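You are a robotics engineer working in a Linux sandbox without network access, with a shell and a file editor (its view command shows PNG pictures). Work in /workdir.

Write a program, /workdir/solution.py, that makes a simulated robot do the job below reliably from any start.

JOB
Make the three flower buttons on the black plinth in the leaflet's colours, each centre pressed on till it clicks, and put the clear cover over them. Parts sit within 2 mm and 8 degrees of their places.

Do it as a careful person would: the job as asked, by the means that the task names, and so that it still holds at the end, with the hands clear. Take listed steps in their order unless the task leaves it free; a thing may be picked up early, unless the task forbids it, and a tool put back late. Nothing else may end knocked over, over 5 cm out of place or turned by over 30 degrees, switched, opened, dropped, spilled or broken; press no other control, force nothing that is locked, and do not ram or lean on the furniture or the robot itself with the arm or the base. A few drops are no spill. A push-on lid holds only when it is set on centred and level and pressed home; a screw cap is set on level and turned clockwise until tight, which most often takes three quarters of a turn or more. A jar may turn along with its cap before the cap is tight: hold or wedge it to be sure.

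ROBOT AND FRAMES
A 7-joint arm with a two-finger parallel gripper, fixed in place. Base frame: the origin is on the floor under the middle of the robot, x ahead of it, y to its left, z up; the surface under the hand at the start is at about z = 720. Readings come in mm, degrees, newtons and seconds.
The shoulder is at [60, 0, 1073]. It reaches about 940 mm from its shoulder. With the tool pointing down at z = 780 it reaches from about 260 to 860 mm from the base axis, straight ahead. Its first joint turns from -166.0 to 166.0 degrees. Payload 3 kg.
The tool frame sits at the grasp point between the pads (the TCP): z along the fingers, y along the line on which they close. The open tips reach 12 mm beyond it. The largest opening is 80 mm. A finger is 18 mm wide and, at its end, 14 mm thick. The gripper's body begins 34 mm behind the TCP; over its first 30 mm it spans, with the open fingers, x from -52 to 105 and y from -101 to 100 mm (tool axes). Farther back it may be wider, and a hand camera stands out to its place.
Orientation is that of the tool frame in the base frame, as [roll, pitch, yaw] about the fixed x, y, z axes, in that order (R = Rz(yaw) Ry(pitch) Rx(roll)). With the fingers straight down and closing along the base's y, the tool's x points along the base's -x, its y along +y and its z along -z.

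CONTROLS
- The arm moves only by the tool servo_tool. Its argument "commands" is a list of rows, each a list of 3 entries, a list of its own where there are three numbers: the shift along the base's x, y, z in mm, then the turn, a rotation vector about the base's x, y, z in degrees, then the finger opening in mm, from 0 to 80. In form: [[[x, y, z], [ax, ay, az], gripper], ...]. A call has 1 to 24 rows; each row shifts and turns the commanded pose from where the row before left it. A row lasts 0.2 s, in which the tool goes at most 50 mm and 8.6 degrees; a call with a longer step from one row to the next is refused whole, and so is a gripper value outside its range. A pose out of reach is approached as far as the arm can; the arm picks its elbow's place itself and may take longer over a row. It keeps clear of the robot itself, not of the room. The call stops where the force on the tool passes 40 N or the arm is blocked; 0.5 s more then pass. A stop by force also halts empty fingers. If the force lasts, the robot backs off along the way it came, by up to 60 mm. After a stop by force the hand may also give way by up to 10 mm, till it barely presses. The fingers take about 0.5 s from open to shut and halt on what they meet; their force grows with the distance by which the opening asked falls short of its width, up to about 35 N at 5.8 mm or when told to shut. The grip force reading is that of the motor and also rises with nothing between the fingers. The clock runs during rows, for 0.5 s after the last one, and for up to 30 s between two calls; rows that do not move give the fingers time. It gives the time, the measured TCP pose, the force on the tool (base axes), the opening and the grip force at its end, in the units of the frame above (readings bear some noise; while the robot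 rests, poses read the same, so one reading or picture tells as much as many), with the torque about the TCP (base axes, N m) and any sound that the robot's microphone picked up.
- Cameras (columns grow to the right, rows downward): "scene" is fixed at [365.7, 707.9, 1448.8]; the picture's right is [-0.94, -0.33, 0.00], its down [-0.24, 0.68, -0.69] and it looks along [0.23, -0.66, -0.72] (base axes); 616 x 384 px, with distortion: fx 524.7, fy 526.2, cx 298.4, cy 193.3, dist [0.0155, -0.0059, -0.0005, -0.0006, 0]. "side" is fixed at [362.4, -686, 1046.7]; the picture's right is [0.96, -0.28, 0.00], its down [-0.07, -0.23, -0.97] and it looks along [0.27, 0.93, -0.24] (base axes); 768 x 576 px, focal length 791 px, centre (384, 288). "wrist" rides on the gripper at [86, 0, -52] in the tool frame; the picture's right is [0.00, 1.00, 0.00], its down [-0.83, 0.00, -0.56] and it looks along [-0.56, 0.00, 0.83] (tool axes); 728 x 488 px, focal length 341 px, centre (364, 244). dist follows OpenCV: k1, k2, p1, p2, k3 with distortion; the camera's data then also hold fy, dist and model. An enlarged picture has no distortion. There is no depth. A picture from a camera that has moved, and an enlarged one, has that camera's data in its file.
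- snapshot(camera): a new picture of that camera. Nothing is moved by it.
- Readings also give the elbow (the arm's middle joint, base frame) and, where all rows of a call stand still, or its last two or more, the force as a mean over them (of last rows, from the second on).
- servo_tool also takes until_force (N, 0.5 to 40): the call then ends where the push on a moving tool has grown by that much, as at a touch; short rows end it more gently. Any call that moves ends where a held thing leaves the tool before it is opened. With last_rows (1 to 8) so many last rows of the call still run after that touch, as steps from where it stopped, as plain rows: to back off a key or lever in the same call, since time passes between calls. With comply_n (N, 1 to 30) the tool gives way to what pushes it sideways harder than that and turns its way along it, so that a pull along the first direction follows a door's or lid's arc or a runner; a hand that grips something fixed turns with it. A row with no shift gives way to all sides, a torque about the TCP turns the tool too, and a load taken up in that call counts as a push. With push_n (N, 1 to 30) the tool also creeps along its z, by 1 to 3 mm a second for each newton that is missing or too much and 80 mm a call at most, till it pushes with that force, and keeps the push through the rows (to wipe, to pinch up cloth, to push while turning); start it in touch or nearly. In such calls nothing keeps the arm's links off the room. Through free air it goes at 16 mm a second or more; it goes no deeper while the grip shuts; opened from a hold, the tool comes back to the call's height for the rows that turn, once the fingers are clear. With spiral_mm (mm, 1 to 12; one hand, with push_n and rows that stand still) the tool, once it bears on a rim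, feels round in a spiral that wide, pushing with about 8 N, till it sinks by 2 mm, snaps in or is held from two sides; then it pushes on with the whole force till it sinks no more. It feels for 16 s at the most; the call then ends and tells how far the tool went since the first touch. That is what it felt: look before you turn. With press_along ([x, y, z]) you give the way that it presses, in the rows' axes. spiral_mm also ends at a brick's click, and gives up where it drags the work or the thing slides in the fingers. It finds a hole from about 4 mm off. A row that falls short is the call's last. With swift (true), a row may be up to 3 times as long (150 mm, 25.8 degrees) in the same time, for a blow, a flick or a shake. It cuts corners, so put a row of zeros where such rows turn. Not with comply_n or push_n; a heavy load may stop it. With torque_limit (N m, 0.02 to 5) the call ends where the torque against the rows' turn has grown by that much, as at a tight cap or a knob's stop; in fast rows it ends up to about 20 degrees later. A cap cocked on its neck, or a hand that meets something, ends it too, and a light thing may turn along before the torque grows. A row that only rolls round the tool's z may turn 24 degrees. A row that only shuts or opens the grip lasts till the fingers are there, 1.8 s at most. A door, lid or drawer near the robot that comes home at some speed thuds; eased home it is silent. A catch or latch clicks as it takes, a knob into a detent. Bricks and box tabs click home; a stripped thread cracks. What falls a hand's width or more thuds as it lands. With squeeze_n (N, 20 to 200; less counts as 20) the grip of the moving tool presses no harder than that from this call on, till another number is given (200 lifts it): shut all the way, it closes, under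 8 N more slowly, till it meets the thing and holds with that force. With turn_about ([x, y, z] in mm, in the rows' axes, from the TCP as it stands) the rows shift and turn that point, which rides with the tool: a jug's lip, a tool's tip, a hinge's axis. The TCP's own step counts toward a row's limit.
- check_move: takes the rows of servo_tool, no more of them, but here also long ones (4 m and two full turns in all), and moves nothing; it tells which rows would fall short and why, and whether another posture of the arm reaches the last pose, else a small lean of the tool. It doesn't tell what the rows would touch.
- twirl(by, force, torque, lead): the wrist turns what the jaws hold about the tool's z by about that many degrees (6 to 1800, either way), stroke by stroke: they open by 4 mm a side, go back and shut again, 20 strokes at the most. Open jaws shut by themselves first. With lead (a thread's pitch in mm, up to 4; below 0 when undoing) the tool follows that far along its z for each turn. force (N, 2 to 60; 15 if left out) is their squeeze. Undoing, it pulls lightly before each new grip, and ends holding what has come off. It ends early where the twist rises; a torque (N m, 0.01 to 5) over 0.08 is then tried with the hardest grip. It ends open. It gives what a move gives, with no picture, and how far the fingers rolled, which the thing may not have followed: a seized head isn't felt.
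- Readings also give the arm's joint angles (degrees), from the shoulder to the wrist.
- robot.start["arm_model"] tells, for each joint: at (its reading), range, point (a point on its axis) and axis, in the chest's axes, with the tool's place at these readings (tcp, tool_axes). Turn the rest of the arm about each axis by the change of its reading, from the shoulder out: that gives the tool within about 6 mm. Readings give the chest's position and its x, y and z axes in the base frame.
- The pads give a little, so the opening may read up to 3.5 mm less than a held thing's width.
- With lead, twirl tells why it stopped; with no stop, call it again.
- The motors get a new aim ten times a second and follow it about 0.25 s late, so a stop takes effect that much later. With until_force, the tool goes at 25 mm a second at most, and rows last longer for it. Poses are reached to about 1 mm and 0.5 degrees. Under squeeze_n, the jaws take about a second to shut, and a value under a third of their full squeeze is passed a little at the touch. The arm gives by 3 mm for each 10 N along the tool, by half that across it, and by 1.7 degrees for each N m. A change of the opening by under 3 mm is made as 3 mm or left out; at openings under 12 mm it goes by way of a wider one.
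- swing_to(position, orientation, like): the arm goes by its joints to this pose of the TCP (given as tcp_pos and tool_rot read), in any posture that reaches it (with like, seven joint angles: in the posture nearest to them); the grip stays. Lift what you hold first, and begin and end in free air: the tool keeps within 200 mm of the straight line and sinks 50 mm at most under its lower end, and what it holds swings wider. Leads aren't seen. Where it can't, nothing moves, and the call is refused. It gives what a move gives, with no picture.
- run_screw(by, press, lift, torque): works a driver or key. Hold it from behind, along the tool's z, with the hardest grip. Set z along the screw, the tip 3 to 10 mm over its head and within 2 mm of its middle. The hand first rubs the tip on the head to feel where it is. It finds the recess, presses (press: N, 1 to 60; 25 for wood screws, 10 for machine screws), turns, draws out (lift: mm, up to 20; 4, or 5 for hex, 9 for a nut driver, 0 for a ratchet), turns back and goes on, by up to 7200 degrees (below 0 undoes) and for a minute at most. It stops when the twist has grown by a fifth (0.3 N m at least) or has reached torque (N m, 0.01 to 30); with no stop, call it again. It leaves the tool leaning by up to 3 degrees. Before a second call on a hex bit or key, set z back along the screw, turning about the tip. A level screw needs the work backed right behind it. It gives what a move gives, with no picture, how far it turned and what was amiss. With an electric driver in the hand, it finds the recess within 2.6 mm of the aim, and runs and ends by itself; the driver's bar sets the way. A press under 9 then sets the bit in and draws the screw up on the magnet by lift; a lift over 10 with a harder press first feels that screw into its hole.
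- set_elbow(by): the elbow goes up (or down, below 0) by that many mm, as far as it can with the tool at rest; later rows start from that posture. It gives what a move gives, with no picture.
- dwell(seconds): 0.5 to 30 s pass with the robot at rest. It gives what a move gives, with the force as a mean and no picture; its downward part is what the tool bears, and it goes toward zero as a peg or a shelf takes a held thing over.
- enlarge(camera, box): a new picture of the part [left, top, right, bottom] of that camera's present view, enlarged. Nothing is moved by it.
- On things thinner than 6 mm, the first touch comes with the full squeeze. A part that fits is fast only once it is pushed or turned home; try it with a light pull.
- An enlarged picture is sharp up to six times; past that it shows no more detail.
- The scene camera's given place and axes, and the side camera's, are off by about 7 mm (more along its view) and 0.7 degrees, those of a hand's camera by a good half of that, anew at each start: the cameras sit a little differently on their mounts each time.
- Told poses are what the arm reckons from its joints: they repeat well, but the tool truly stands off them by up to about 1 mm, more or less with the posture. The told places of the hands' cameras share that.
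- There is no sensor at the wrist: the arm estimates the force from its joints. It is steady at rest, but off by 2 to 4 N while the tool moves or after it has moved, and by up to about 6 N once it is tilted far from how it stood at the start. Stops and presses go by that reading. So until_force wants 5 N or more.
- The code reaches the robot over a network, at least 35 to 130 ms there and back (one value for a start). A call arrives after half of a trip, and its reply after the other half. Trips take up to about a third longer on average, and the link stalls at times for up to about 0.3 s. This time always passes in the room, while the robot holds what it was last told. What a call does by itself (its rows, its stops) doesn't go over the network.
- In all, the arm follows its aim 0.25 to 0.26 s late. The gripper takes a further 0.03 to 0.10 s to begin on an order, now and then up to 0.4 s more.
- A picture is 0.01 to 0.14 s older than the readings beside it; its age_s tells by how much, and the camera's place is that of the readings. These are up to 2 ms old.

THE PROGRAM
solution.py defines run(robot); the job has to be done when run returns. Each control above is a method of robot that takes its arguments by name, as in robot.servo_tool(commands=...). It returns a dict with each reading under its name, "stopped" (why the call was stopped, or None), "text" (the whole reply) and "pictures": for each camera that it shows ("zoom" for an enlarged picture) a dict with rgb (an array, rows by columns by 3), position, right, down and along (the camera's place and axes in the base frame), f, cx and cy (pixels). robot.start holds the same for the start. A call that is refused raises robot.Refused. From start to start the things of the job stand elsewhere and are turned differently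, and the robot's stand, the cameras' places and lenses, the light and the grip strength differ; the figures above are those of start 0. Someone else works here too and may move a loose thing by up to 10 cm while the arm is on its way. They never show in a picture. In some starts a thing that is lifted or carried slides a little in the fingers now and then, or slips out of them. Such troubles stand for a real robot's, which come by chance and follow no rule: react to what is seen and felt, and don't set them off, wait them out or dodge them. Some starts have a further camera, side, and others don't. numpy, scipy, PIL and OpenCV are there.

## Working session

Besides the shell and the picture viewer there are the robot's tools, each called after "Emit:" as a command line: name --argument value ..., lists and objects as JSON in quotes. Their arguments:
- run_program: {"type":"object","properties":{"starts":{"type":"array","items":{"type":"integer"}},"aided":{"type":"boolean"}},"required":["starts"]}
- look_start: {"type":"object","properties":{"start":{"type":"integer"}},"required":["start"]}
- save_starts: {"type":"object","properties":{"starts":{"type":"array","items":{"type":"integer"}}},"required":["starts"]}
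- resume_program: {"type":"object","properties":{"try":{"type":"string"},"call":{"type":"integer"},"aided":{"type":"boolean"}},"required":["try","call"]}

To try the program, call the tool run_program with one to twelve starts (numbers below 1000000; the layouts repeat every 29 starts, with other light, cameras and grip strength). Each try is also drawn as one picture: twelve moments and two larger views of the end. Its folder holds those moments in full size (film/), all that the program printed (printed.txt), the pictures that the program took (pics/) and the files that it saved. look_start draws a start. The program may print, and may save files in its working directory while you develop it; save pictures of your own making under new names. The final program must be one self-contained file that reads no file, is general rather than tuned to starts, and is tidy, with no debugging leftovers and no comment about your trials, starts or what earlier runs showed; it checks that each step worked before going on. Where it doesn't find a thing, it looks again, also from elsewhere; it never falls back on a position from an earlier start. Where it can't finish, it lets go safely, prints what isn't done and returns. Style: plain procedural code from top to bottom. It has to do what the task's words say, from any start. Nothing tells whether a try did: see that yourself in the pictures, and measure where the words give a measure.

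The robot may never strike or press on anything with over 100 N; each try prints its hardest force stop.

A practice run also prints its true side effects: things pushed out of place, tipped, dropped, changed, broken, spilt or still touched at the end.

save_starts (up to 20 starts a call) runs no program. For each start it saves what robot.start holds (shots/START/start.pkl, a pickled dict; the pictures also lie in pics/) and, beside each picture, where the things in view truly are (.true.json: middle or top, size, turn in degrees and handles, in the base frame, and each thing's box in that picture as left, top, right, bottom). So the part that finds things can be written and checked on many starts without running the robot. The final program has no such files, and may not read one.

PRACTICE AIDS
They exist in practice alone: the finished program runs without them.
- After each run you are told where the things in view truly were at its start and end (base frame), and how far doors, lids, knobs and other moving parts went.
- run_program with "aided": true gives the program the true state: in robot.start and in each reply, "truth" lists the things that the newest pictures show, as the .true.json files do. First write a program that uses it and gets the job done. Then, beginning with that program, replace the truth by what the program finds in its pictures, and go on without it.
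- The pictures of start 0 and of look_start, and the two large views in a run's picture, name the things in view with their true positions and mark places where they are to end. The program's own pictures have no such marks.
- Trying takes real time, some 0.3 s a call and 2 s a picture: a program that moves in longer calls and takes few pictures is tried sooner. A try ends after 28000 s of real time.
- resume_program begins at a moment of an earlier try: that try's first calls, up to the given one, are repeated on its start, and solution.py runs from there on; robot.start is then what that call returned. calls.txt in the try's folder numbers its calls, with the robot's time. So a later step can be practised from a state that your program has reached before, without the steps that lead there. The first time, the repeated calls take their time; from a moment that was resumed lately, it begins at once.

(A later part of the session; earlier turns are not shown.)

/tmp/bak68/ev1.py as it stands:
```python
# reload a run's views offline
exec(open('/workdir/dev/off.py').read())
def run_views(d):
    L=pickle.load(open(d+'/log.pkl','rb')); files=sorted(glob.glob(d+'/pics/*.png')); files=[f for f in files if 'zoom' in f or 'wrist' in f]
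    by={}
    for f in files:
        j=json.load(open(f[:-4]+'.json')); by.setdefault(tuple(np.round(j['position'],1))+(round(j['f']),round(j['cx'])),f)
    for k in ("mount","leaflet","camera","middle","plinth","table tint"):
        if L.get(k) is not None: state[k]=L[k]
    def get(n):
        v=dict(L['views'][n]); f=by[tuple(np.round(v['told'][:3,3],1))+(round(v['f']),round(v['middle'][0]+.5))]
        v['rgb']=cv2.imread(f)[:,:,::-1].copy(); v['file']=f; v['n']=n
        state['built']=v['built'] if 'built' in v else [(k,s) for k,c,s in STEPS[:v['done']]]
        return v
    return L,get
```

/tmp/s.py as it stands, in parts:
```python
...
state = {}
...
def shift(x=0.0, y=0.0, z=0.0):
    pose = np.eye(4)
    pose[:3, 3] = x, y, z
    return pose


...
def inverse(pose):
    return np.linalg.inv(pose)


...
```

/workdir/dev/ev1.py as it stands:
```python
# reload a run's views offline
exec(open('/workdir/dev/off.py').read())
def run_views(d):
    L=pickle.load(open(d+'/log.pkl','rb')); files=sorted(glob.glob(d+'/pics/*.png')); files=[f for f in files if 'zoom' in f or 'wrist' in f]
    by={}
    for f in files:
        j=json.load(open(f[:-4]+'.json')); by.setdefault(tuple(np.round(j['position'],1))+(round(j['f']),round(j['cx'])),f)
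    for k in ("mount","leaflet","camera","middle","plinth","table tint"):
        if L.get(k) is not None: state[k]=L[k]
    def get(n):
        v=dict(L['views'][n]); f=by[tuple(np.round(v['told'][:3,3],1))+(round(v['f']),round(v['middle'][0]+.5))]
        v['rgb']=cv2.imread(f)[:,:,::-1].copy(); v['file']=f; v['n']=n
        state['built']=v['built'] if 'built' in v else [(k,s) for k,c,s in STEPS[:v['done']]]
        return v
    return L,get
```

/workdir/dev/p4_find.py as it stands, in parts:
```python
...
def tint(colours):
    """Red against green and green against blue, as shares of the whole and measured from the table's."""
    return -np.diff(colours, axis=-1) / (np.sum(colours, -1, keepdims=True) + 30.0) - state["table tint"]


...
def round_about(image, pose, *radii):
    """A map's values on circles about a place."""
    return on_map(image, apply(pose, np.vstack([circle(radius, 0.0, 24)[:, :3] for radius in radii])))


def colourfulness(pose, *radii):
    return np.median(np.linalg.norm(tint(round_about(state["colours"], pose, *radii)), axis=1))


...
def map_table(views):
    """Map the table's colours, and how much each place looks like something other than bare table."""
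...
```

View /workdir/runs/080_start189/map_0013.jpg

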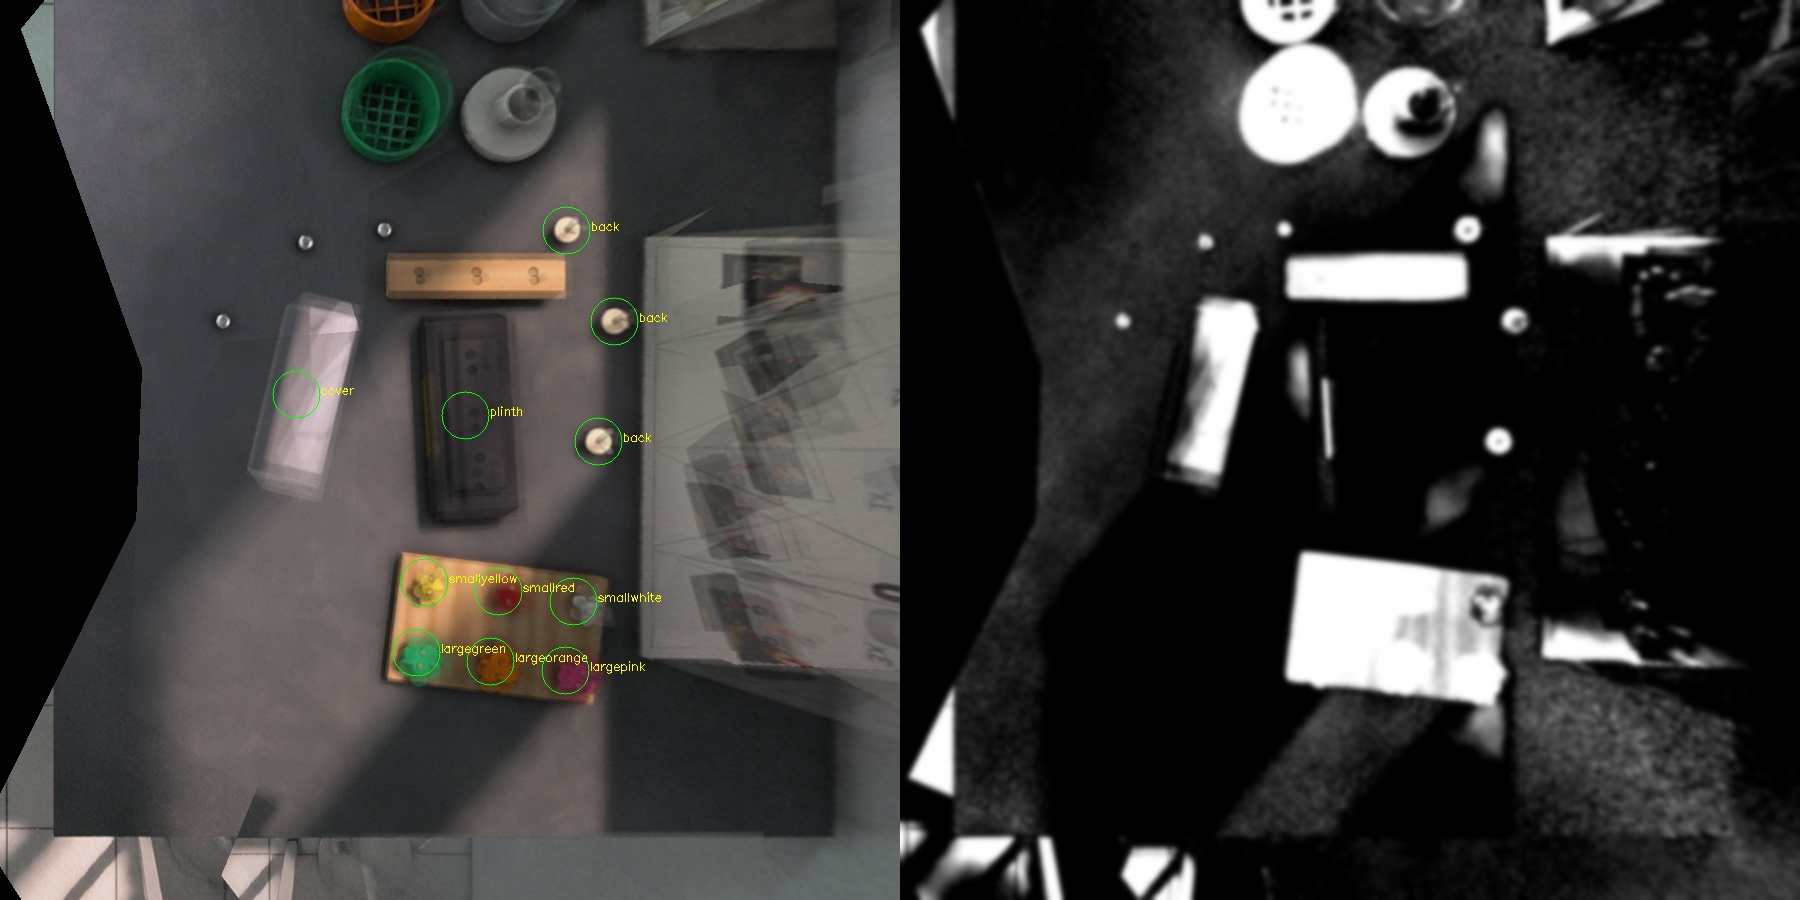

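```bash
cd /workdir/dev; cat debug.py | head -120; cat > r1.py <<'E'
exec(open('/workdir/dev/ev1.py').read())
L,get=run_views('/workdir/runs/080_start189')
print(L.keys())
ks=sorted(L['views']); print(ks[:20])
print({k:L[k] for k in L if k in('middle','table tint')})
E
python3 r1.py
```

```text
# ======== development logging
import time as _time, sys as _sys
np.set_printoptions(precision=2, suppress=True, linewidth=200)
_log = {"calls": 0, "ims": [], "t": 0}
def _show(p): return None if p is None else '%s yaw %.1f tilt %.1f' % (p[:3, 3], bearing(p[:3, 0]), np.degrees(np.arccos(np.clip(p[2, 2], -1, 1))))
def _say(*a):
    with open("log.txt", "a") as f: print('[%d %.0fs]' % (_log["calls"], _log["t"]), *a, file=f)
class _Spy:
    def __init__(s, r): s._r = r; s.start = r.start; s.Refused = r.Refused
    def __getattr__(s, n):
        def f(**k):
            out = getattr(s._r, n)(**k); _log["calls"] += 1; _log["t"] = out.get("t", _log["t"]) if isinstance(out, dict) else _log["t"]
            if isinstance(out, dict) and out.get("truth"): _log.setdefault("truths", []).append((_log["calls"], out["truth"]))
            if n == "servo_tool":
                lines = [l for l in out["text"].split("\n") if l.split(":")[0] not in ("t","tcp_pos","tool_rot","ft_force","moment","opening","finger_force","joint angles","elbow","chest position","chest axes","mean force") and not l.startswith("joints allow")]
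                _say('   servo', len(k["commands"]), {a: b for a, b in k.items() if a != "commands"} or '', 'g%.0f' % k["commands"][-1][2], out["tcp_pos"], out["tool_rot"], 'F', out["ft_force"], 'o', out["opening"], 'J', [round(j) for j in out["joint angles"]], *['!! ' + l for l in lines])
            if n in ("swing_to", "check_move", "set_elbow"): _say('   ' + n, out.get("tcp_pos"), out.get("joint angles"), out["text"][:100] if n == "check_move" else out["stopped"])
            return out
        return f
def _wrap(name, after):
    inner = globals()[name]
    def f(*a, **k):
        out = inner(*a, **k); after(out, *a, **k); return out
    globals()[name] = f
def _caller():
    for depth in range(3, 8):
        who = _sys._getframe(depth).f_code.co_name
        if who[0] != "<" and who not in ("f", "seated_fit"): return who
def _drawn(who, score, views, kind, pose):
    _say('agree', who, kind, '%.2f' % score, _show(pose), '| tool', _show(inverse(views[-1]["tool"]) @ pose), 'pic', views[-1].get("n"))
    _log.setdefault("fits", []).append((who, kind, score, pose, [v.get("n") for v in views]))
    im = views[-1]["rgb"].copy()
    for u in visible_outline(views[-1], kind, pose)[1]: cv2.circle(im, tuple(np.round(u * 16).astype(int).tolist()), 26, (0, 255, 0), -1, cv2.LINE_AA, 4)
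    im = cv2.resize(im, (485, 325), interpolation=cv2.INTER_AREA)
    cv2.putText(im, '%d %s %s %.2f' % (_log["calls"], who, kind, score), (3, 34), 0, 0.5, (255, 255, 0), 1)
    cv2.imwrite('fit_%04d_%d_%s_%s.jpg' % (_log["calls"], len(_log["ims"]), who, kind.replace(" ", "")), im[:, :, ::-1]); _log["ims"].append(0)
def _agreed(out, views, kind, pose):
    who = _caller()
    if views and who in ("see_plinth", "check_plinth", "draw_nearer") and len(views) == 1: _drawn(who, out, views, kind, pose)
def _fitted(out, views, kind, *a):
    who = _caller()
    if views and who in ("see_held", "sits_right", "looks_right", "grasp", "see_seat"): _drawn(who, out[0], views, kind, out[1])
def _viewed(out, picture):
    out["n"] = _log["calls"]
    _log.setdefault("views", {})[_log["calls"]] = {**{k: out[k] for k in ("told", "pose", "f", "middle", "tool", "opening", "load")}, "built": list(state["built"])}
def _surveyed(out, *a):
    _say('SURVEY plinth', _show(state.get("plinth")), state["plinth checked"], [(t["kind"][0] + (t["colour"] or "")[:1], *np.round(t["pose"][:2, 3]).astype(int).tolist()) for t in state["things"]])
    im = np.hstack([state["colours"].astype(np.uint8), np.uint8(state["clutter"][..., None] * [255, 255, 255])])
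    for t in state["things"] + [{"kind": "plinth", "colour": "", "pose": state["plinth"]}]:
        c = np.int32(t["pose"][:2, 3] - state["corner"]).tolist(); cv2.circle(im, c, 24, (0, 255, 0), 1); cv2.putText(im, t["kind"] + (t["colour"] or ""), (c[0] + 24, c[1]), 0, 0.4, (255, 255, 0), 1)
    cv2.imwrite('map_%04d.jpg' % _log["calls"], im[:, :, ::-1])
def _planned(out, t):
    if out is None: return _say('plan', t["kind"], None)
    tool, opening = grasp_pose(t, *out), sum(GRIPS[t["kind"]][:2])
    _say('plan', t["kind"], _show(t["pose"]), np.array(out), 'gap %.1f reach %.1f clutter %.1f' % (clearance(tool, opening, t["pose"]), spare_reach(tool), clutter_cost(tool, opening, t)))
def _truth(kind, colour, near):
    r = state["robot"]._r
    if not r.start.get("truth"): return
    T = r.snapshot(camera="scene").get("truth", []) + r.snapshot(camera="wrist").get("truth", [])
    key = {"back": "button back", "centre": "button centre", "cover": "cover"}.get(kind, str(colour) + " petal")
    T = sorted((t for t in T if key in t["name"]), key=lambda t: np.linalg.norm(np.array(t["centre"]) - near))
    return [(t["centre"], t.get("yaw"), t.get("tilt")) for t in T[:1]]
_note = note
def note(reply):
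    had = holding(); out = _note(reply)
    if had and not holding(): _say('NOTE LOST', steps_left()[:1], state["dropped"])
    return out
_wrap("agreement", _agreed)
_wrap("best_fit", _fitted)
_wrap("hand_view", _viewed)
_wrap("survey", _surveyed)
_wrap("plan_grasp", _planned)
_wrap("rim_shading", lambda out, *a: _say('shading', out))
_wrap("label_side", lambda out, *a: _say('label %.2f' % out))
_wrap("solve_mount", lambda out, v, m: _say('mount', difference(np.eye(4), out[0]), 'score %.2f' % out[1]))
_wrap("pick", lambda out, t, *a: _say('PICK', t["kind"], t.get("colour"), _show(out)))
_wrap("see_held", lambda out, k, h: _say('HELD', k, _show(out)))
_wrap("see_plinth", lambda out: _say('z %.1f %.1f' % (state["heights"][-1], state["plinth"][2, 3])) or state["turns"] and _say('turns', {k: round(v) for k, v in state["turns"].items()}))
_wrap("search", lambda out, t: _say('NOTE SEARCH%s' % '-+'[bool(out)], t["kind"], _show(t["pose"]), 'TRUE', _truth(t["kind"], t["colour"], t["pose"][:3, 3])))
_wrap("leave", lambda out, t, p: _say('NOTE LEAVE', t["kind"], _show(t["pose"]), 'TRUE', _truth(t["kind"], t["colour"], t["pose"][:3, 3])))
_wrap("turn_over", lambda out, t, v: _say('NOTE TURN', t["kind"], _show(t["pose"])))
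_wrap("drag_clear", lambda out, t: _say('NOTE DRAG', t["kind"], _show(t["pose"]), 'TRUE', _truth(t["kind"], t["colour"], t["pose"][:3, 3])))
_wrap("uncover", lambda out: _say('NOTE UNCOVER'))
_wrap("finish_on_seat", lambda out, t, *a: _say('NOTE FINISH%s' % '-+'[bool(out)], t["kind"]))
_wrap("flower_right", lambda out, s: out or _say('NOTE FLOWER-', s))
_wrap("inspect", lambda out, t: out or _say('NOTE INSP-' + t["kind"]))
_wrap("insert", lambda out, k, g, h, f: _say('INSERT', k, out, 'off', (state["tool"] @ h)[:3, 3] - g[:3, 3], 'F', state["force"]))
_wrap("place", lambda out, t, h, s: _say('PLACE', t["kind"], t.get("colour"), s, out))
_run = run
def run(robot):
    import pickle
    try:
        spy = _Spy(robot); _run(spy)
        if robot.start.get("truth"): _log["end"] = spy.snapshot(camera="scene").get("truth", []) + spy.snapshot(camera="wrist").get("truth", [])
    finally:
        _say('END done', len(state.get("built", [])), 'cpu %.0f' % _time.process_time())
        pickle.dump({"views": _log.get("views"), "truths": _log.get("truths"), "fits": _log.get("fits"), "end": _log.get("end"), **{k: state.get(k) for k in ("mount", "leaflet", "camera", "middle", "plinth", "table tint")}}, open("log.pkl", "wb"))
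_wrap("touch", lambda out, *a: _say('touch %.1f' % out))
_wrap("cover_down", lambda out, *a: _say('NOTE DOWN', out))
_wrap("take_apart", lambda out, s: _say('NOTE APART', s))
_wrap("put_aside", lambda out, t, *a: _say('NOTE ASIDE', t["kind"], _show(t["pose"])))
dict_keys(['views', 'truths', 'fits', 'end', 'mount', 'leaflet', 'camera', 'middle', 'plinth', 'table tint'])
[3, 5, 7, 9, 11, 13, 16, 19, 21, 23, 36, 38, 40, 43, 45, 47, 50, 58, 59, 72]
{'middle': array([693.11,  27.47, 720.  ]), 'table tint': array([0.03, 0.  ], dtype=float32)}
```

```bash
cd /workdir/dev; cat p5_job.py
```

```text
# ---------------------------------------------------------------- looking closely

LEAST_AGREEMENT = {"back": 0.55, "large": 0.5, "small": 0.5, "centre": 0.3, "cover": 0.45, "seats": 0.33}
LEAST_SHADING = {"large": 0.016, "small": 0.007}
OTHER_SIDES = (0.0, 60.0, -50.0, 120.0)


def guesses_for(kind, pose):
    """The ways in which a thing at about this pose may rest."""
    place = shift(*pose[:3, 3])
    if kind in PETALS:
        return [place @ turn(z=yaw) for yaw in range(0, 72, 6)]
    if kind == "back":
        return [place] + [place @ turn(z=way) @ turn(y=TIPPED) for way in range(0, 360, 20)]
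    return [place, place @ shift(z=10.0) @ turn(x=180.0)] if kind == "centre" else [pose @ turn(z=yaw) for yaw in range(-3, 4)]


def looks_right(views, thing, pose):
    """Whether each view shows the thing's outline at about this pose, and its colour."""
    kind = thing["kind"]
    scores = [best_fit([view], kind, [pose], 1.0, ONE_VIEW)[0] for view in views]
    return min(scores, default=0.0) > LEAST_AGREEMENT[kind] and colour_of(views, kind, pose, 1.3) == thing["colour"]


def inspect(thing):
    """Look at the thing from above and fit it there: the views, or none if it is not in its place."""
    kind, pose = thing["kind"], thing["pose"]
    turned = OTHER_SIDES[misses_at(kind, pose) % len(OTHER_SIDES)]
    travel(viewpoint(pose[:3, 3], 130.0 if kind == "cover" else 85.0, 50.0, turned), 80.0)
    views = look_at(kind, pose, 16.0)
    pose = best_fit(views, kind, guesses_for(kind, pose), 12.0 if kind in ("centre", "cover") else 7.0, RESTING)[1]
    slack = (3.0, 3.0, 1.0, 8.0, 8.0, 8.0) if tilt_of(pose) > 10.0 else RESTING
    pose = fit(views, kind, pose, slack, (0.8, 0.5, 0.4))
    if not looks_right(views, thing, pose):
        return []
    thing.update(pose=pose, slack=slack)
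    return views


def views_round(place, size, height, ahead):
    """Views of a square about the place, from three sides."""
    views = []
    for turned in (-60.0, 40.0, 140.0):
        travel(viewpoint(place, height, ahead, turned), 80.0)
        views += look(box_points(place - [size, size, 12.0], place + [size, size, 12.0], 1000.0), 0.0)
    return views


def face_down(views, thing, pose):
    """Whether a fallen ring shows its flat underside in place of its rounded top. Each turning over lowers the bar."""
    kind = thing["kind"]
    if kind not in PETALS or any(apart(pose, proper_pose(kind, seat)) < 10.0 for seat in state["clicked"]):
        return False
    # A picture is exposed for what it shows, so a white ring may burn out unless it fills the picture.
    shading = rim_shading(views + look_at(kind, pose, 0.0), kind, pose)
    return shading is not None and shading < LEAST_SHADING[kind] * 0.85 ** state["turned"].count((kind, thing["colour"]))


def search(thing):
    """Look round the thing's last place for it, however it may lie: close views of it, or none."""
    kind, colour, place = thing["kind"], thing["colour"], np.r_[thing["pose"][:2, 3], TABLE + 22.0]
    size, heights, tried = abs(corners_of(kind)).max(), TABLE + np.arange(0.0, 50.0, 3.0) + 30.0 * (kind == "cover"), []
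    known = [other["pose"] for other in state["things"] if other["kind"] == kind and other is not thing and not other["fallen"]]
    for _, rough, _ in fallen_poses(views_round(place, 90.0 + size, 170.0 + size, -25.0), kind, colour, place, 90.0, heights, 6):
        if len(tried) < 3 and all(apart(rough, other) > 12.0 for other in tried + known * (kind not in PETALS)):
            tried.append(rough)
            views = views_round(rough[:3, 3], size + 14.0, 65.0 + size, 20.0)
            span = 24.0 if kind == "cover" else 14.0
            for _, pose, slack in fallen_poses(views, kind, colour, rough[:3, 3], span, rough[2, 3] + np.arange(-12.0, 12.1), 2)[:1]:
                if looks_right(views, thing, pose):
                    thing.update(pose=pose @ turn(x=180.0 * face_down(views, thing, pose)), slack=slack, fallen=True)
                    return views
    return []


def locate(kind, colour):
    """Find a loose part of this kind, surveying the table anew where need be: the thing and close views of it."""
    corners = [state["middle"] + [x, y, 0] for x in (-90, 90) for y in (-90, 90)]
    rim = [state["middle"] + 260.0 * direction(angle) for angle in range(0, 360, 40)]
    for attempt in range(6):
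        thing = next((thing for thing in state["things"] if (thing["kind"], thing["colour"]) == (kind, colour)), None)
        if thing:
            views = [] if thing["fallen"] else inspect(thing)
            views = views or (search(thing) if thing["fallen"] or attempt else [])
            if views:
                return thing, views
            state["misses"].append((kind, thing["pose"]))
        survey()
    for place in corners + [place for place in rim if 400.0 < np.hypot(*place[:2]) < 930.0]:
        thing = {"kind": kind, "colour": colour, "pose": shift(*place), "fallen": True}
        views = search(thing)
        if views:
            state["things"].insert(0, thing)
            return thing, views
    return None, []


def stand_plinth(pose):
    """Note where the plinth stands. One slanting view tells height from distance poorly, so its height is the mean of all."""
    state["plinth"] = shift(*pose[:2, 3], np.mean(state["heights"])) @ turn(z=bearing(pose[:3, 0]))
    state["plinth checked"] = True


def check_plinth():
    """Make sure of the plinth's place and, by its label and the parts on it, of which way round it stands."""
    for _ in range(5):
        if state["plinth checked"]:
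            return True
        pose, views = state["plinth"], []
        for side in (-1, 1):
            spot = apply(pose, [0, side * 105.0, 0])
            travel(viewpoint(spot, 100.0, 86.0, bearing(-side * pose[:3, 1]) - bearing(spot)), 80.0)
            views += look_at("plinth", pose, 10.0)
        pose = best_fit(views, "plinth", guesses_for("plinth", pose) + guesses_for("plinth", pose @ turn(z=180.0)), 6.0, SQUARE)[1]
        sureness = label_side(views, pose) + agreement(views, "seats", pose) - agreement(views, "seats", pose @ turn(z=180.0))
        pose = pose @ turn(z=180.0 * (sureness < 0))
        scores = [best_fit([view], "seats", [pose], 1.5, ONE_VIEW)[0] for view in views]
        if abs(sureness) > 0.04 and min(scores, default=0.0) > LEAST_AGREEMENT["seats"]:
            stand_plinth(pose)
        else:
            state["misses"].append(("plinth", state["plinth"]))
            survey()
    return state["plinth checked"]


def turned_from(goal, pose):
    """By how much a ring is turned against its proper pose."""
    return wrapped(bearing(pose[:3, 0]) - bearing(goal[:3, 0]), 72.0)


def seated_fit(views, kind, goal):
    """The fit of a part that lies near its proper pose, a ring turned any way: (agreement, pose)."""
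    turns = range(-36, 36, 6) if kind in PETALS else [0]
    return best_fit(views, kind, [goal @ turn(z=yaw) for yaw in turns], 5.0, (1.0, 1.0, 0.3, 3.0, 3.0, 5.0))


def see_plinth():
    """Look at the plinth, which is easily pushed, from where the hand is: whether it is still there. If not, survey anew."""
    views = look_at("plinth", state["plinth"], 4.0)
    rings = {seat: seated_fit(views, "large", proper_pose("large", seat)) for kind, seat in state["built"] if kind == "back"}
    state["turns"] = {seat: turned_from(state["plinth"], pose) for seat, (score, pose) in rings.items() if score > LEAST_AGREEMENT["large"]}
    guesses = [state["plinth"] @ turn(z=yaw) for yaw in (-3.0, -1.5, 0.0, 1.5, 3.0)]
    pose = best_fit(views, "plinth", guesses, 5.0, (3.0, 3.0, 3.0, 0.02, 0.02, 1.0))[1]
    if agreement(views, "seats", pose) < LEAST_AGREEMENT["seats"]:
        state["plinth checked"] = False
        survey()
        return False
    state["heights"].append(np.clip(pose[2, 3], TABLE + PLINTH_TOP - 2.5, TABLE + PLINTH_TOP + 2.5))
    stand_plinth(fit(views, "plinth", at_height(pose, np.mean(state["heights"])), (3.0, 3.0, 0.01, 0.02, 0.02, 1.0)))
    return True


# ---------------------------------------------------------------- picking up

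# Per kind: the width between the pads, how much wider they come in, and the fingertips' level in the part's frame.
GRIPS = {"back": (7.0, 8.0, 1.3), "large": (39.7, 10.0, -3.5), "small": (28.3, 10.0, -2.6),
         "centre": (15.0, 7.0, 1.0), "cover": (57.0, 13.0, -10.0)}
HOVER = 32.0


def lowest_tip(tool, width):
    return apply(tool, [(x, y * width / 2, TIP) for x in (-9.0, 9.0) for y in (-1, 1)])[:, 2].min()


def pitched(heading, pitch, place=(0.0, 0.0, 0.0)):
    """A tool pose that leans about the line on which the fingers close; above 0 the hand camera goes up."""
    return tool_pose(place, heading, pitch * direction(heading + 90.0))


def grasp_pose(thing, heading, pitch, aside):
    """The tool with its pads about the part's axis and its lowest fingertip at the proper level; the angles are in the part's frame."""
    kind = thing["kind"]
    width, _, level = GRIPS[kind]
    # With a leaning tool, the low centre is only reached by the pads' lower corner.
    aside += {"cover": 12.0, "centre": np.sign(pitch) * np.clip(0.14 * (abs(pitch) - 12.0), 0.0, 3.0)}.get(kind, 0.0)
    local = pitched(heading, pitch) @ shift(aside, 0, -8.0)
    if kind in PETALS:
        offset, radius = PETALS[kind]
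        level -= 3.0 * np.sin(np.radians(abs(pitch)))
        local = local @ shift(y=np.sign(np.cos(np.radians(5 * bearing(local[:3, 1])))) * (offset + radius - width / 2))
    return thing["pose"] @ shift(z=level - lowest_tip(local, width)) @ local


def clutter_cost(tool, opening, thing):
    """A cost for low parts of the hand over anything but bare table."""
    cost, weights = 0.0, (30.0, 30.0) if thing["fallen"] else (8.0, 12.0 * (thing["kind"] in ("back", "centre")))
    for points, weight in zip((BODY_POINTS, finger_points(opening)), weights):
        points = apply(tool, points)
        low = np.clip((TABLE + 36.0 - points[:, 2]) / 15.0, 0.0, 1.0) * (np.hypot(*(points - thing["pose"][:3, 3])[:, :2].T) > 18.0)
        over = low * on_map(state["clutter"], points)
        cost += weight * (0.5 * over.max() + over.sum() / (low.sum() + 1.0))
    return cost


def best_option(options, opening):
    """Of options (cost, tool pose, thing, plan) the plan that, all told, suits the hand best; None if it reaches none."""
    ranked = []
    for cost, tool, thing, plan in options:
        heading = tool_angles(tool)[0]
        near = [other for other in state["blocked"] if apart(tool, other) < 25.0]
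        blocked = sum(abs(wrapped(heading - tool_angles(other)[0], 180.0)) < 20.0 for other in near)
        ranked.append((cost + awkwardness(tool) + 8.0 * blocked, tool, thing, plan))
    least, best = np.inf, None
    for cost, tool, thing, plan in sorted(ranked, key=lambda option: option[0]):
        if cost < least and leaflet_gap(tool) > 5.0:
            gap = clearance(tool, opening, thing["pose"])
            cost += 2.0 * max(5.0 - gap, 0.0) + 30.0 * (gap < 0.5) + clutter_cost(tool, opening, thing)
            if cost < least and (tilt_of(tool) < 32.0 or reachable(*poses_between(state["tool"], tool, 150.0, 40.0))):
                least, best = cost, plan
    return best


def plan_grasp(thing):
    """The best heading, pitch and shift aside to take the thing with, or None."""
    kind, options = thing["kind"], []
    headings = (0.0, 180.0) if kind == "cover" else np.arange(18.0, 360.0, 36.0) if kind in PETALS else np.arange(0.0, 360.0, 7.5)
    pitches = (0.0,) if kind == "cover" else np.arange(-35.0, 36.0, 5.0)
    for plan in product(headings, pitches, (0.0, -4.0, 4.0) if thing["fallen"] and kind not in PETALS else (0.0,)):
        tool = grasp_pose(thing, *plan)
        options.append((abs(plan[1]) / 3.0 + abs(plan[2]) + 15.0 * abs(tool[2, 1]), tool, thing, plan))
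    return best_option(options, sum(GRIPS[kind][:2]))


def draw_nearer(thing):
    """Slide the cover toward the robot with the fingertips on its top, till the hand has room to take it."""
    pose = thing["pose"]
    inward = -np.sign(pose[:3, 1] @ pose[:3, 3]) * unit(pose[:3, 1] * [1, 1, 0])
    distance = 8.0 + next((d for d in range(5, 80, 5) if plan_grasp({**thing, "pose": shift(*d * inward) @ pose})), 80.0)
    options = []
    for heading, sign in ((bearing(-inward), -1.0), (bearing(inward), 1.0)):
        for pitch in np.arange(0.0, 26.0, 5.0):
            tool = pitched(heading, sign * pitch)
            tool = shift(*pose[:3, 3] - [0, 0, lowest_tip(tool, 80.0)] - apply(tool, [0, 0, TIP]) * [1, 1, 0]) @ tool
            options.append((awkwardness(tool) + pitch / 5.0 + 2.0 * max(10.0 - clearance(tool, 80.0, pose), 0.0), tool))
    cost, tool = min(options, key=lambda option: option[0])
    if np.isfinite(cost) and travel(shift(z=HOVER) @ tool, 80.0):
        there = agreement(look_at("cover", pose), "cover", pose) > 0.15
        if there and move(shift(z=5.0) @ tool, step=10.0) and lower(shift(z=-5.0) @ tool, 1.0) > 1.0:
            move(shift(*distance * inward) @ state["tool"], step=3.0, push_n=8.0, press_along=[0.0, 0.0, -1.0])
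            thing["pose"] = shift(*distance * inward) @ pose
        rise(HOVER)


def let_go():
    state["load"] = NO_LOAD
    set_grip(state["width"] + 7.0)


def grasp(thing, views, aim, width):
    """Shut the fingers on the thing, in the tool pose that aim gives for it: its pose in the tool frame, or None."""
    kind, closing = thing["kind"], aim(thing)[:3, 1]
    above = shift(*HOVER * unit([0, 0, 1.0] - closing[2] * closing))
    if not travel(above @ aim(thing), width + GRIPS[kind][1]):
        state["blocked"].append(aim(thing))
        return None
    close_views = look_at(kind, thing["pose"])
    score, pose = best_fit(close_views, kind, [thing["pose"]], 2.0, np.minimum(thing["slack"], 1.0))
    if score < 0.6 * LEAST_AGREEMENT[kind]:
        # Missed twice from close by, it lies in some other way.
        thing.update(fallen=thing["fallen"] or thing.get("doubted", False), doubted=True)
        return None
    thing["pose"] = fit(views[-2:] + close_views, kind, pose, thing["slack"], (0.8, 0.5, 0.4), thing["pose"])
    tool, state["width"] = aim(thing), width
    settle(above @ tool, 0.5)
    # A ring that lies flat is taken with the fingertips on what it lies on.
    if lower(tool, 5.0) > (-GRIPS[kind][2] - 0.3 if kind in PETALS else 1.5) and lowest_tip(state["tool"], width) > TABLE + 0.8:
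        state["blocked"].append(tool)
        thing["cramped"] = thing["fallen"] and kind != "cover" and thing["pose"][2, 3] < TABLE + PLINTH_TOP
        move(above @ tool, step=15.0)
        return None
    set_grip(0.0)
    if not width - 4.0 < state["opening"] < width + 3.5:
        thing["fallen"] = True
        let_go()
        move(above @ tool, step=15.0)
        return None
    held = inverse(tool) @ thing["pose"]
    held[0:3:2, 3] = (inverse(state["tool"]) @ thing["pose"])[0:3:2, 3]
    state["load"] = apply(held, corners_of(kind))
    state["things"] = [other for other in state["things"] if other is not thing]
< truncated lines 281-403 >
..."large": (1.0, 0.5, 1.5, 2.0, 5.0, 2.0), "small": (1.0, 0.5, 1.5, 2.0, 5.0, 2.0),
           "centre": (1.0, 0.3, 0.5, 0.3, 0.5, 0.3), "cover": (2.0, 0.3, 1.0, 0.2, 2.0, 0.2)}


def plan_seat(kind, held, seat):
    """Of the turns in which the part is rightly seated, the one that suits the hand best."""
    costs = {}
    for yaw in range(0, 360, {"large": 72, "small": 72, "cover": 180}.get(kind, 10)):
        goal = proper_pose(kind, seat) @ turn(z=yaw)
        tool = goal @ inverse(held)
        costs[yaw] = awkwardness(tool) + 2.0 * max(6.0 - clearance(tool, GRIPS[kind][0] + 7.0, goal), 0.0)
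    return min(costs, key=costs.get)


def see_held(kind, held):
    """Look at the part in the fingers, where it may have slid or swung: its pose in the tool frame, or None if unseen."""
    views = [from_tool(view) for view in look_at(kind, state["tool"] @ held, 10.0)]
    pitch = bearing(-held[2::-2, 2]) * (kind == "back")
    guesses = [nudged(held, [0, 0, sunk, 0, angle, 0]) for sunk in ((0.0,) if kind == "centre" else (0.0, 3.0, 6.0))
               for angle in {0.0, -pitch / 2, -pitch}]
    score, pose = best_fit(views, "bare centre" if kind == "centre" else kind, guesses, (6.0, 0.6), IN_HAND[kind])
    # The fingers hide a ring's sides, so its distance from the camera is better known from where it was taken.
    if kind in PETALS:
        pose = fit(views, kind, pose, IN_HAND[kind], (0.8, 0.5, 0.4), held)
    return pose if score > 0.33 else None


def see_seat(kind, seat):
    """Look at the plinth and at the seat's post: the part's proper pose, or None if the plinth is gone or the back is out of its hole."""
    if not see_plinth():
        return None
    goal, post = proper_pose(kind, seat), proper_pose("back", seat)
    if kind in ("back", "cover"):
        return goal
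    score, post = best_fit(look(apply(post, [[0, 0, 8.0]]), 12.0), "post", [post], 2.0, (0.5, 0.5, 0.05, 0.1, 0.1, 0.1))
    if score > 0.45:
        goal[:2, 3] = post[:2, 3]
        return goal
    widest = "back" if kind == "large" else "large"
    pose = proper_pose(widest, seat)
    if seated_fit(look_at(widest, pose, 8.0), widest, pose)[0] > LEAST_AGREEMENT[widest]:
        return goal
    state["built"].remove(("back", seat))
    return None


def unsupported(kind, seat):
    """Whether the back that this part goes on is out of its hole."""
    return kind not in ("back", "cover") and ("back", seat) not in state["built"]


def press_home(seat):
    """Push the centre down till it has clicked and bears firmly: whether it clicked."""
    for _ in range(10):
        if state["force"][2] > (13.0 if seat in state["clicked"] else 26.0) or not servo([np.array([0, 0, -1.5, 0, 0, 0])]):
            break
    return seat in state["clicked"]


def insert(kind, goal, held, feeling):
    """Lower the part onto its seat, feeling round for it if told to: whether it went on."""
    tool = goal @ inverse(held)
    above = shift(z=ENTRY[kind] + 3.0) @ tool
    bottom = tool[2, 3] + max(goal[2, 3] - SEATED[kind] + FLOOR[kind] - lowest_tip(tool, GRIPS[kind][0]), 0.0)
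    if not move(above, step=10.0):
        return False
    settle(above, 0.25)
    short = lower(at_height(tool, bottom)) if holding() else np.inf
    if short > NEAR and holding():
        short = lower(at_height(state["tool"], bottom), 1.0, 12.0)
    if short > max(NEAR, ENTRY[kind] - 3.0) and feeling and holding():
        servo([STILL] * 3, push_n=8.0, spiral_mm=3.0, press_along=[0.0, 0.0, -1.0])
        short = state["tool"][2, 3] - bottom
    return short < NEAR and holding()


def sits_right(kind, colour, seat):
    """Whether the part is seen to lie in its place, or a centre was heard to snap on and not to come off. If not, it counts as loose."""
    pose, seen = proper_pose(kind, seat), seat in state["clicked"]
    if kind != "centre":
        score, fitted = seated_fit(look_at(kind, pose, 8.0), kind, pose)
        seen = score > LEAST_AGREEMENT[kind] and apart(pose, fitted) < 4.0 and tilt_of(fitted) < 6.0
        pose = fitted if seen else pose
    turned = abs(turned_from(proper_pose(kind, seat), pose)) if kind in PETALS else 0.0
    if seen and turned < (6.5 if seat in state["clicked"] else 4.0):
        return True
    state["things"].insert(0, {"kind": kind, "colour": colour, "pose": pose, "fallen": not seen})
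    return False


def place(thing, grasped, seat):
    """Lift the part, carry it to its seat and set it there: whether it sits right."""
    kind, held, tries, unseen = thing["kind"], grasped, 0, 0
    rise(12.0, 4.0)
    for _ in range(8):
        if tries > 4 or unseen > 1 or not holding() or not check_plinth():
            break
        spin = turn(z=plan_seat(kind, held, seat))
        hover = shift(z=ENTRY[kind] + (30.0 if kind == "cover" else 20.0)) @ proper_pose(kind, seat) @ spin
        goal = see_seat(kind, seat) if holding() and travel(hover @ inverse(held)) else None
        if unsupported(kind, seat):
            put_aside(thing, held)
            return False
        seen = None if goal is None else see_held(kind, grasped)
        if seen is None:
            unseen += goal is not None
            continue
        held, state["load"] = seen, apply(seen, corners_of(kind))
        home = insert(kind, goal @ spin, held, tries > 1)
        if kind == "centre":
            home = (home or seat in state["clicked"]) and press_home(seat)
        if home:
            let_go()
            rise(HOVER, 10.0, 2)
            return sits_right(kind, thing["colour"], seat)
        tries += 1
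        rise(ENTRY[kind] + 10.0, 4.0)
    set_down(thing, held, thing["pose"])
    return False


def on_seat(thing, seat):
    """Whether the part lies on its guide, down at its seat."""
    goal, pose = proper_pose(thing["kind"], seat), thing["pose"]
    along = abs(pose[:3, 0] @ goal[:3, 0]) if thing["kind"] == "cover" else 1.0
    return apart(goal, pose) < 5.0 and abs(pose[2, 3] - goal[2, 3]) < 3.5 and pose[2, 2] > 0.99 and along > 0.995


def touch(thing, spot, within):
    """Bring the shut fingertips down on a spot on the thing's top: how far over it they are stopped; infinite if they can't get there."""
    tools = [tool_pose(apply(thing["pose"], spot) + [0, 0, TIP], heading) for heading in range(0, 360, 15)]
    tool = best_option([(0.0, tool, thing, tool) for tool in tools], 0.0)
    if tool is None or not travel(shift(z=HOVER) @ tool, 0.0):
        return np.inf
    settle(shift(z=HOVER) @ tool, within)
    # The force reading is unsteady in motion and may end the way down in free air.
    for _ in range(3):
        over = lower(shift(z=-3.0) @ tool) - 3.0
        if over < 9.0:
            break
    return over


def press_on(thing, seat):
    """Press a centre that sits loose on its post home with the shut fingertips. One that bears the push at its seat is home already."""
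    top = CENTRE_PROFILE[-1][1]
    if touch(thing, [0, 0, top], 0.5) < 2.0:
        press_home(seat)
        if state["force"][2] > 26.0 and state["tool"][2, 3] - TIP - top < proper_pose("centre", seat)[2, 3] + 1.0:
            state["clicked"].add(seat)
    rise(HOVER, 10.0)


def turn_ring(thing, views, by, lift):
    """Turn a ring on its post, lifted by so much off what lies under it."""
    held = pick(thing, views, state["plinth"][2, 3] + FLOOR[thing["kind"]])
    if held is not None:
        pose = state["tool"] @ held @ turn(z=by)
        rise(lift)
        move(shift(z=lift) @ pose @ inverse(held))
        leave(thing, pose)
        thing["fallen"] = False


def finish_on_seat(thing, views, seat):
    """Turn a ring on its post the right way, or press a centre home where it sits: whether the part now sits right."""
    kind = thing["kind"]
    turned = turned_from(proper_pose(kind, seat), thing["pose"]) if kind in PETALS else 0.0
    if abs(turned) > 3.0:
        # Under a centre it can't be lifted and the other ring may turn along, so it is turned no farther than need be.
        spare, lift = (1.5, 0.0) if seat in state["clicked"] else (0.0, 1.8)
        turn_ring(thing, views, spare * np.sign(turned) - turned, lift)
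        return False
    if kind == "centre":
        press_on(thing, seat)
        if seat not in state["clicked"]:
            return False
    state["things"] = [other for other in state["things"] if other is not thing]
    return True


# ---------------------------------------------------------------- the job

def begin(robot):
    """Take stock of the robot, learn how its hand camera sits and survey the table."""
    wrist, scene = (robot.start["pictures"][camera] for camera in ("wrist", "scene"))
    state.clear()
    state.update({"robot": robot, "clicked": set(), "grip": 80.0, "load": NO_LOAD, "mount": np.eye(4), "leaflet": None, "sweeps": 0,
                  "built": [], "things": [], "misses": [], "blocked": [], "turned": [], "turns": {}, "first grips": {},
                  "heights": [TABLE + PLINTH_TOP], "plinth checked": False})
    note(robot.start)
    state["camera"] = inverse(state["tool"]) @ told_pose(wrist)
    state["lens"] = {"f": wrist["f"], "middle": np.array([wrist["cx"], wrist["cy"]]), "size": wrist["rgb"].shape[1::-1]}
    along = np.array(scene["along"])
    state["middle"] = scene["position"] + along * (TABLE - scene["position"][2]) / along[2]
    state.update({"corner": np.round(state["middle"][:2]) - MAP // 2, "plinth": shift(*state["middle"] + [0, 0, PLINTH_TOP])})
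    unwind(sweep_poses()[0])
    survey(calibrate())


def take(thing, views):
    """Pick the part up if it lies so that it can be set, else make it lie better: its pose in the tool frame, or None."""
    kind = thing["kind"]
    if thing.pop("cramped", False) or kind == "cover" and tilt_of(thing["pose"]) > 27.0:
        drag_clear(thing)
    elif kind != "cover" and thing["pose"][2, 2] < 0.5:
        turn_over(thing, views)
    else:
        return pick(thing, views)
    return None


def add_part(kind, colour, seat):
    """Do one step of the leaflet: whether it is done."""
    for _ in range(16):
        thing, views = locate(kind, colour) if not unsupported(kind, seat) and check_plinth() else (None, [])
        if thing is None:
            return False
        if on_seat(thing, seat):
            if finish_on_seat(thing, views, seat):
                return True
            continue
        held = take(thing, views)
        if held is not None:
            state["first grips"].setdefault(kind, state["tool"])
            if place(thing, held, seat):
                return True
    return False


def take_apart(seat):
    """Put aside the rings that were thrown off the seat with its back, so that the button can be begun again."""
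    pose = proper_pose("back", seat)
    rings = [(kind, colour) for kind, colour, own in STEPS[::-1] if own == seat and kind in PETALS and (kind, seat) in state["built"]]
    state["built"] = [step for step in state["built"] if step[1] != seat]
    for kind, colour in rings:
        thing = {"kind": kind, "colour": colour, "pose": pose, "fallen": True}
        state["things"].insert(0, thing)
        # What lies under a ring may come along with it, so it is only free once it is seen flat on the table.
        for attempt in range(6):
            views = search(thing)
            free = not views or thing["pose"][2, 3] < TABLE + 3.0
            pose = pose if free and attempt else thing["pose"]
            if free:
                break
            held = take(thing, views)
            if held is not None:
                put_aside(thing, held)
    state["things"].insert(0, {"kind": "back", "colour": None, "pose": pose, "fallen": True})


def cover_down():
    """Feel whether the cover is level and down. If an edge rests on the plinth's step, slide the cover that way till it drops."""
    thing = {"kind": "cover", "pose": proper_pose("cover", 1), "fallen": False}
    for _ in range(6):
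        heights = []
        for spot in ([-55.0, 0, 0], [55.0, -14.0, 0], [55.0, 14.0, 0]):
            heights.append(touch(thing, spot, 2.0))
            rise(HOVER)
        if max(heights) > 10.0:
            return False
        slopes = np.array([np.mean(heights[1:]) - heights[0], heights[2] - heights[1], 0.0])
        uphill = np.sign(slopes) * (abs(slopes) > 1.6)
        if not uphill.any():
            return np.mean(heights) < 3.5
        if touch(thing, [0, 0, 0], 2.0) < 10.0:
            move(shift(*5.0 * thing["pose"][:3, :3] @ uphill) @ state["tool"], step=2.5, push_n=6.0, press_along=[0.0, 0.0, -1.0])
        rise(HOVER)
    return False


def uncover():
    """Take the cover off again and put it where it was first taken from."""
    thing = {"kind": "cover", "colour": None, "pose": proper_pose("cover", 1), "fallen": False}
    state["built"].remove(("cover", 1))
    for _ in OTHER_SIDES:
        views = inspect(thing) or search(thing)
        held = pick(thing, views) if views else None
        if held is not None:
            rise(25.0, 4.0)
            set_down(thing, held, state["first grips"]["cover"] @ held)
            return


def flower_right(seat):
    """Check the rings and the centre on a seat. The step of one that no longer sits right is to be done again."""
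    travel(viewpoint(proper_pose("back", seat)[:3, 3], 85.0, 50.0), 80.0)
    if not see_plinth():
        return False
    for kind, colour, _ in [step for step in STEPS if step[2] == seat and step[0] not in ("back", "cover")]:
        if (kind, seat) in state["built"] and not sits_right(kind, colour, seat):
            state["built"].remove((kind, seat))
            return False
    return True


def build():
    """Do the leaflet's steps in their order, going back to any that has not held."""
    for _ in range(len(STEPS) + 20):
        if not check_plinth():
            return
        kind, colour, seat = steps_left()[0]
        if not all(flower_right(other) for other in {"centre": [seat], "cover": range(len(SEATS))}.get(kind, [])):
            continue
        if not add_part(kind, colour, seat):
            if not unsupported(kind, seat):
                return
            take_apart(seat)
            continue
        state["built"].append((kind, seat))
        if kind == "cover":
            if cover_down() and (all(flower_right(other) for other in range(len(SEATS))) or not steps_left()):
                return
            uncover()


def withdraw():
    """Put down whatever is still held and take the hand clear."""
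    if holding():
        lower(at_height(state["tool"], TABLE))
        let_go()
    travel(viewpoint(520.0 * direction(bearing(state["tool"][:3, 3])), TABLE + 220.0, 0.0), 80.0)


def run(robot):
    try:
        begin(robot)
        build()
    except robot.Refused as refusal:
        print("The robot refused a call:", refusal)
    withdraw()
    for kind, colour, seat in steps_left():
        print("Not done:", "the cover" if kind == "cover" else f"button {seat + 1}: {kind}" + (f" {colour} ring" if colour else ""))
```

```bash
cd /workdir/dev; cat > r1.py <<'E'
exec(open('/workdir/dev/ev1.py').read())
L,get=run_views('/workdir/runs/080_start189')
ks=sorted(L['views'])
state['corner']=np.round(state['middle'][:2])-450
for end,n in ((13,6),(491,7),(503,6),(548,7),(560,6)):
    V=[get(k) for k in [k for k in ks if k<=end][-n:]]
    for v in V: v['pose']=v['told']@state['mount']; v['tool']=v['told']@inverse(state['camera'])
    map_table(V)
    print(end,state['table tint'])
    for c in ((466,-102),(628,-194),(549,-181)):
        p=shift(*c,720)
        print('  ',c,'in',np.median(tint(round_about(state['colours'],p,3.,6.)),0),'%.3f'%colourfulness(p,3.,6.),'out',np.median(tint(round_about(state['colours'],p,14.)),0),'%.3f'%colourfulness(p,14.), np.median(round_about(state['colours'],p,14.),0))
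E
python3 r1.py
```

```text
13 [0.03 0.  ]
   (466, -102) in [-0.03 -0.01] 0.035 out [-0.04 -0.02] 0.044 [52.84 55.19 59.21]
   (628, -194) in [-0.03 -0.  ] 0.032 out [-0.03 -0.01] 0.038 [46.69 48.69 51.19]
   (549, -181) in [-0.03 -0.  ] 0.034 out [-0.04 -0.02] 0.042 [51.21 53.24 56.71]
491 [0.03 0.  ]
   (466, -102) in [-0.04 -0.01] 0.042 out [-0.04 -0.02] 0.045 [53.65 55.41 59.88]
   (628, -194) in [-0.04 -0.  ] 0.036 out [-0.04 -0.02] 0.039 [46.38 48.2  51.01]
   (549, -181) in [-0.03 -0.01] 0.034 out [-0.04 -0.02] 0.042 [56.31 57.56 61.85]
503 [0.03 0.  ]
   (466, -102) in [-0.03 -0.01] 0.034 out [-0.04 -0.02] 0.044 [54.22 56.1  60.14]
   (628, -194) in [-0.04 -0.  ] 0.043 out [-0.04 -0.01] 0.040 [48.87 50.22 52.67]
   (549, -181) in [-0.03 -0.01] 0.032 out [-0.04 -0.02] 0.043 [53.17 55.52 58.85]
548 [0.03 0.  ]
   (466, -102) in [-0.03 -0.01] 0.033 out [-0.04 -0.02] 0.043 [52.61 54.8  58.77]
   (628, -194) in [-0.03 -0.  ] 0.033 out [-0.03 -0.01] 0.038 [47.05 48.89 50.99]
   (549, -181) in [-0.03 -0.  ] 0.035 out [-0.03 -0.02] 0.041 [53.1  54.98 58.95]
560 [0.03 0.  ]
   (466, -102) in [-0.04 -0.  ] 0.042 out [-0.04 -0.02] 0.043 [52.54 54.39 58.05]
   (628, -194) in [-0.04 -0.  ] 0.038 out [-0.03 -0.01] 0.037 [47.96 48.91 50.81]
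   (549, -181) in [-0.04 -0.  ] 0.036 out [-0.04 -0.02] 0.043 [50.65 52.19 54.98]
```

```bash
cd /workdir; ls runs | sed 's/_start/ /' | awk '{a[$1]=a[$1]" "$2} END{for(k in a) print k":"a[k]}' | sort | tail -58 | tr '\n' ';'; echo; du -sh runs; df -h /workdir | tail -1; ls runs/079_start189/pics | head -20; ls runs/079_start189; head -30 runs/079_start189/calls.txt
```

```text
023: 325 6;024: 0;025: 0;026: 30 31 32 33 34 35 36 37;027: 0;028: 30 35 36 37 38 39 40 41 42 43;029: 35 36 37 40;030: 44 45 46 47;031: 48 49;032: 44 45 47 50;033: 44 47 51 52 53 54;034: 51 53 55 56 57;035: 44 56 57;036: 58 59 60 61 62 63 64 65 66 67 68 69;037: 58 60 61 64 67;038: 70 71 72 73 74 75 76 77 78 79 80 81;039: 70;040: 70;041: 70;042: 70;043: 70;044: 61 70 71 73 74 80;045: 74 82 83 84 85 86 87 88;046: 82;047: 84;048: 84;049: 89 90 91 92 94 95 96 97 98 99;050: 91;051: 91;052: 54;053: 91;054: 91;055: 91;056: 100 101 102 103 104 105 106 107 108 109 110 111;057: 84;058: 84;059: 84;060: 112 113 114 115 116 117 118 119 120 121;061: 117 119;062: 84;063: 82;064: 122 123 124 125 126 127 128 129 130 131 132 133;065: 134 135 136 137 138 139 140 141 142 143 144 145;066: 134 135 142;067: 146 147 148 149 150 152 153 154 155 156 157 158;068: 159 160 161 162 163 164 165 166 167 168 169 170;069: 160;070: 160;071: 160;072: 160;073: 171 172 173 174 175 176;074: 171 174 175 177 178 179;075: 177 181 182 183;076: 177 184;077: 177 184 185 186;078: 184 185;079: 187 188 189 190 191 192 193 194 195 196 197 198;080: 189;
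19G	runs
/dev/vda        252G   24G   58G  29% /
000_scene.json
000_scene.png
000_side.json
000_side.png
000_wrist.json
000_wrist.png
003_wrist.json
003_wrist.png
006_wrist.json
006_wrist.png
008_wrist.json
008_wrist.png
011_wrist.json
011_wrist.png
013_wrist.json
013_wrist.png
016_wrist.json
016_wrist.png
020_zoom.json
020_zoom.png
calls.txt
film
film.png
pics
printed.txt
solution.py
1 2.3 s swing_to
2 3.7 s servo_tool
3 3.7 s snapshot
4 6.1 s servo_tool
5 6.1 s snapshot
6 8.5 s servo_tool
7 8.6 s snapshot
8 11.1 s servo_tool
9 11.2 s snapshot
10 13.8 s servo_tool
11 13.8 s snapshot
12 16.4 s servo_tool
13 16.5 s snapshot
14 41.8 s servo_tool
15 43.1 s servo_tool
16 43.1 s enlarge
17 48.5 s servo_tool
18 49.5 s servo_tool
19 49.5 s enlarge
20 52.7 s servo_tool
21 52.7 s enlarge
22 54.9 s servo_tool
23 55.0 s enlarge
24 56.1 s servo_tool
25 58.6 s servo_tool
26 60.0 s servo_tool
27 61.1 s servo_tool
28 62.3 s servo_tool
29 65.1 s servo_tool
30 65.1 s enlarge
```

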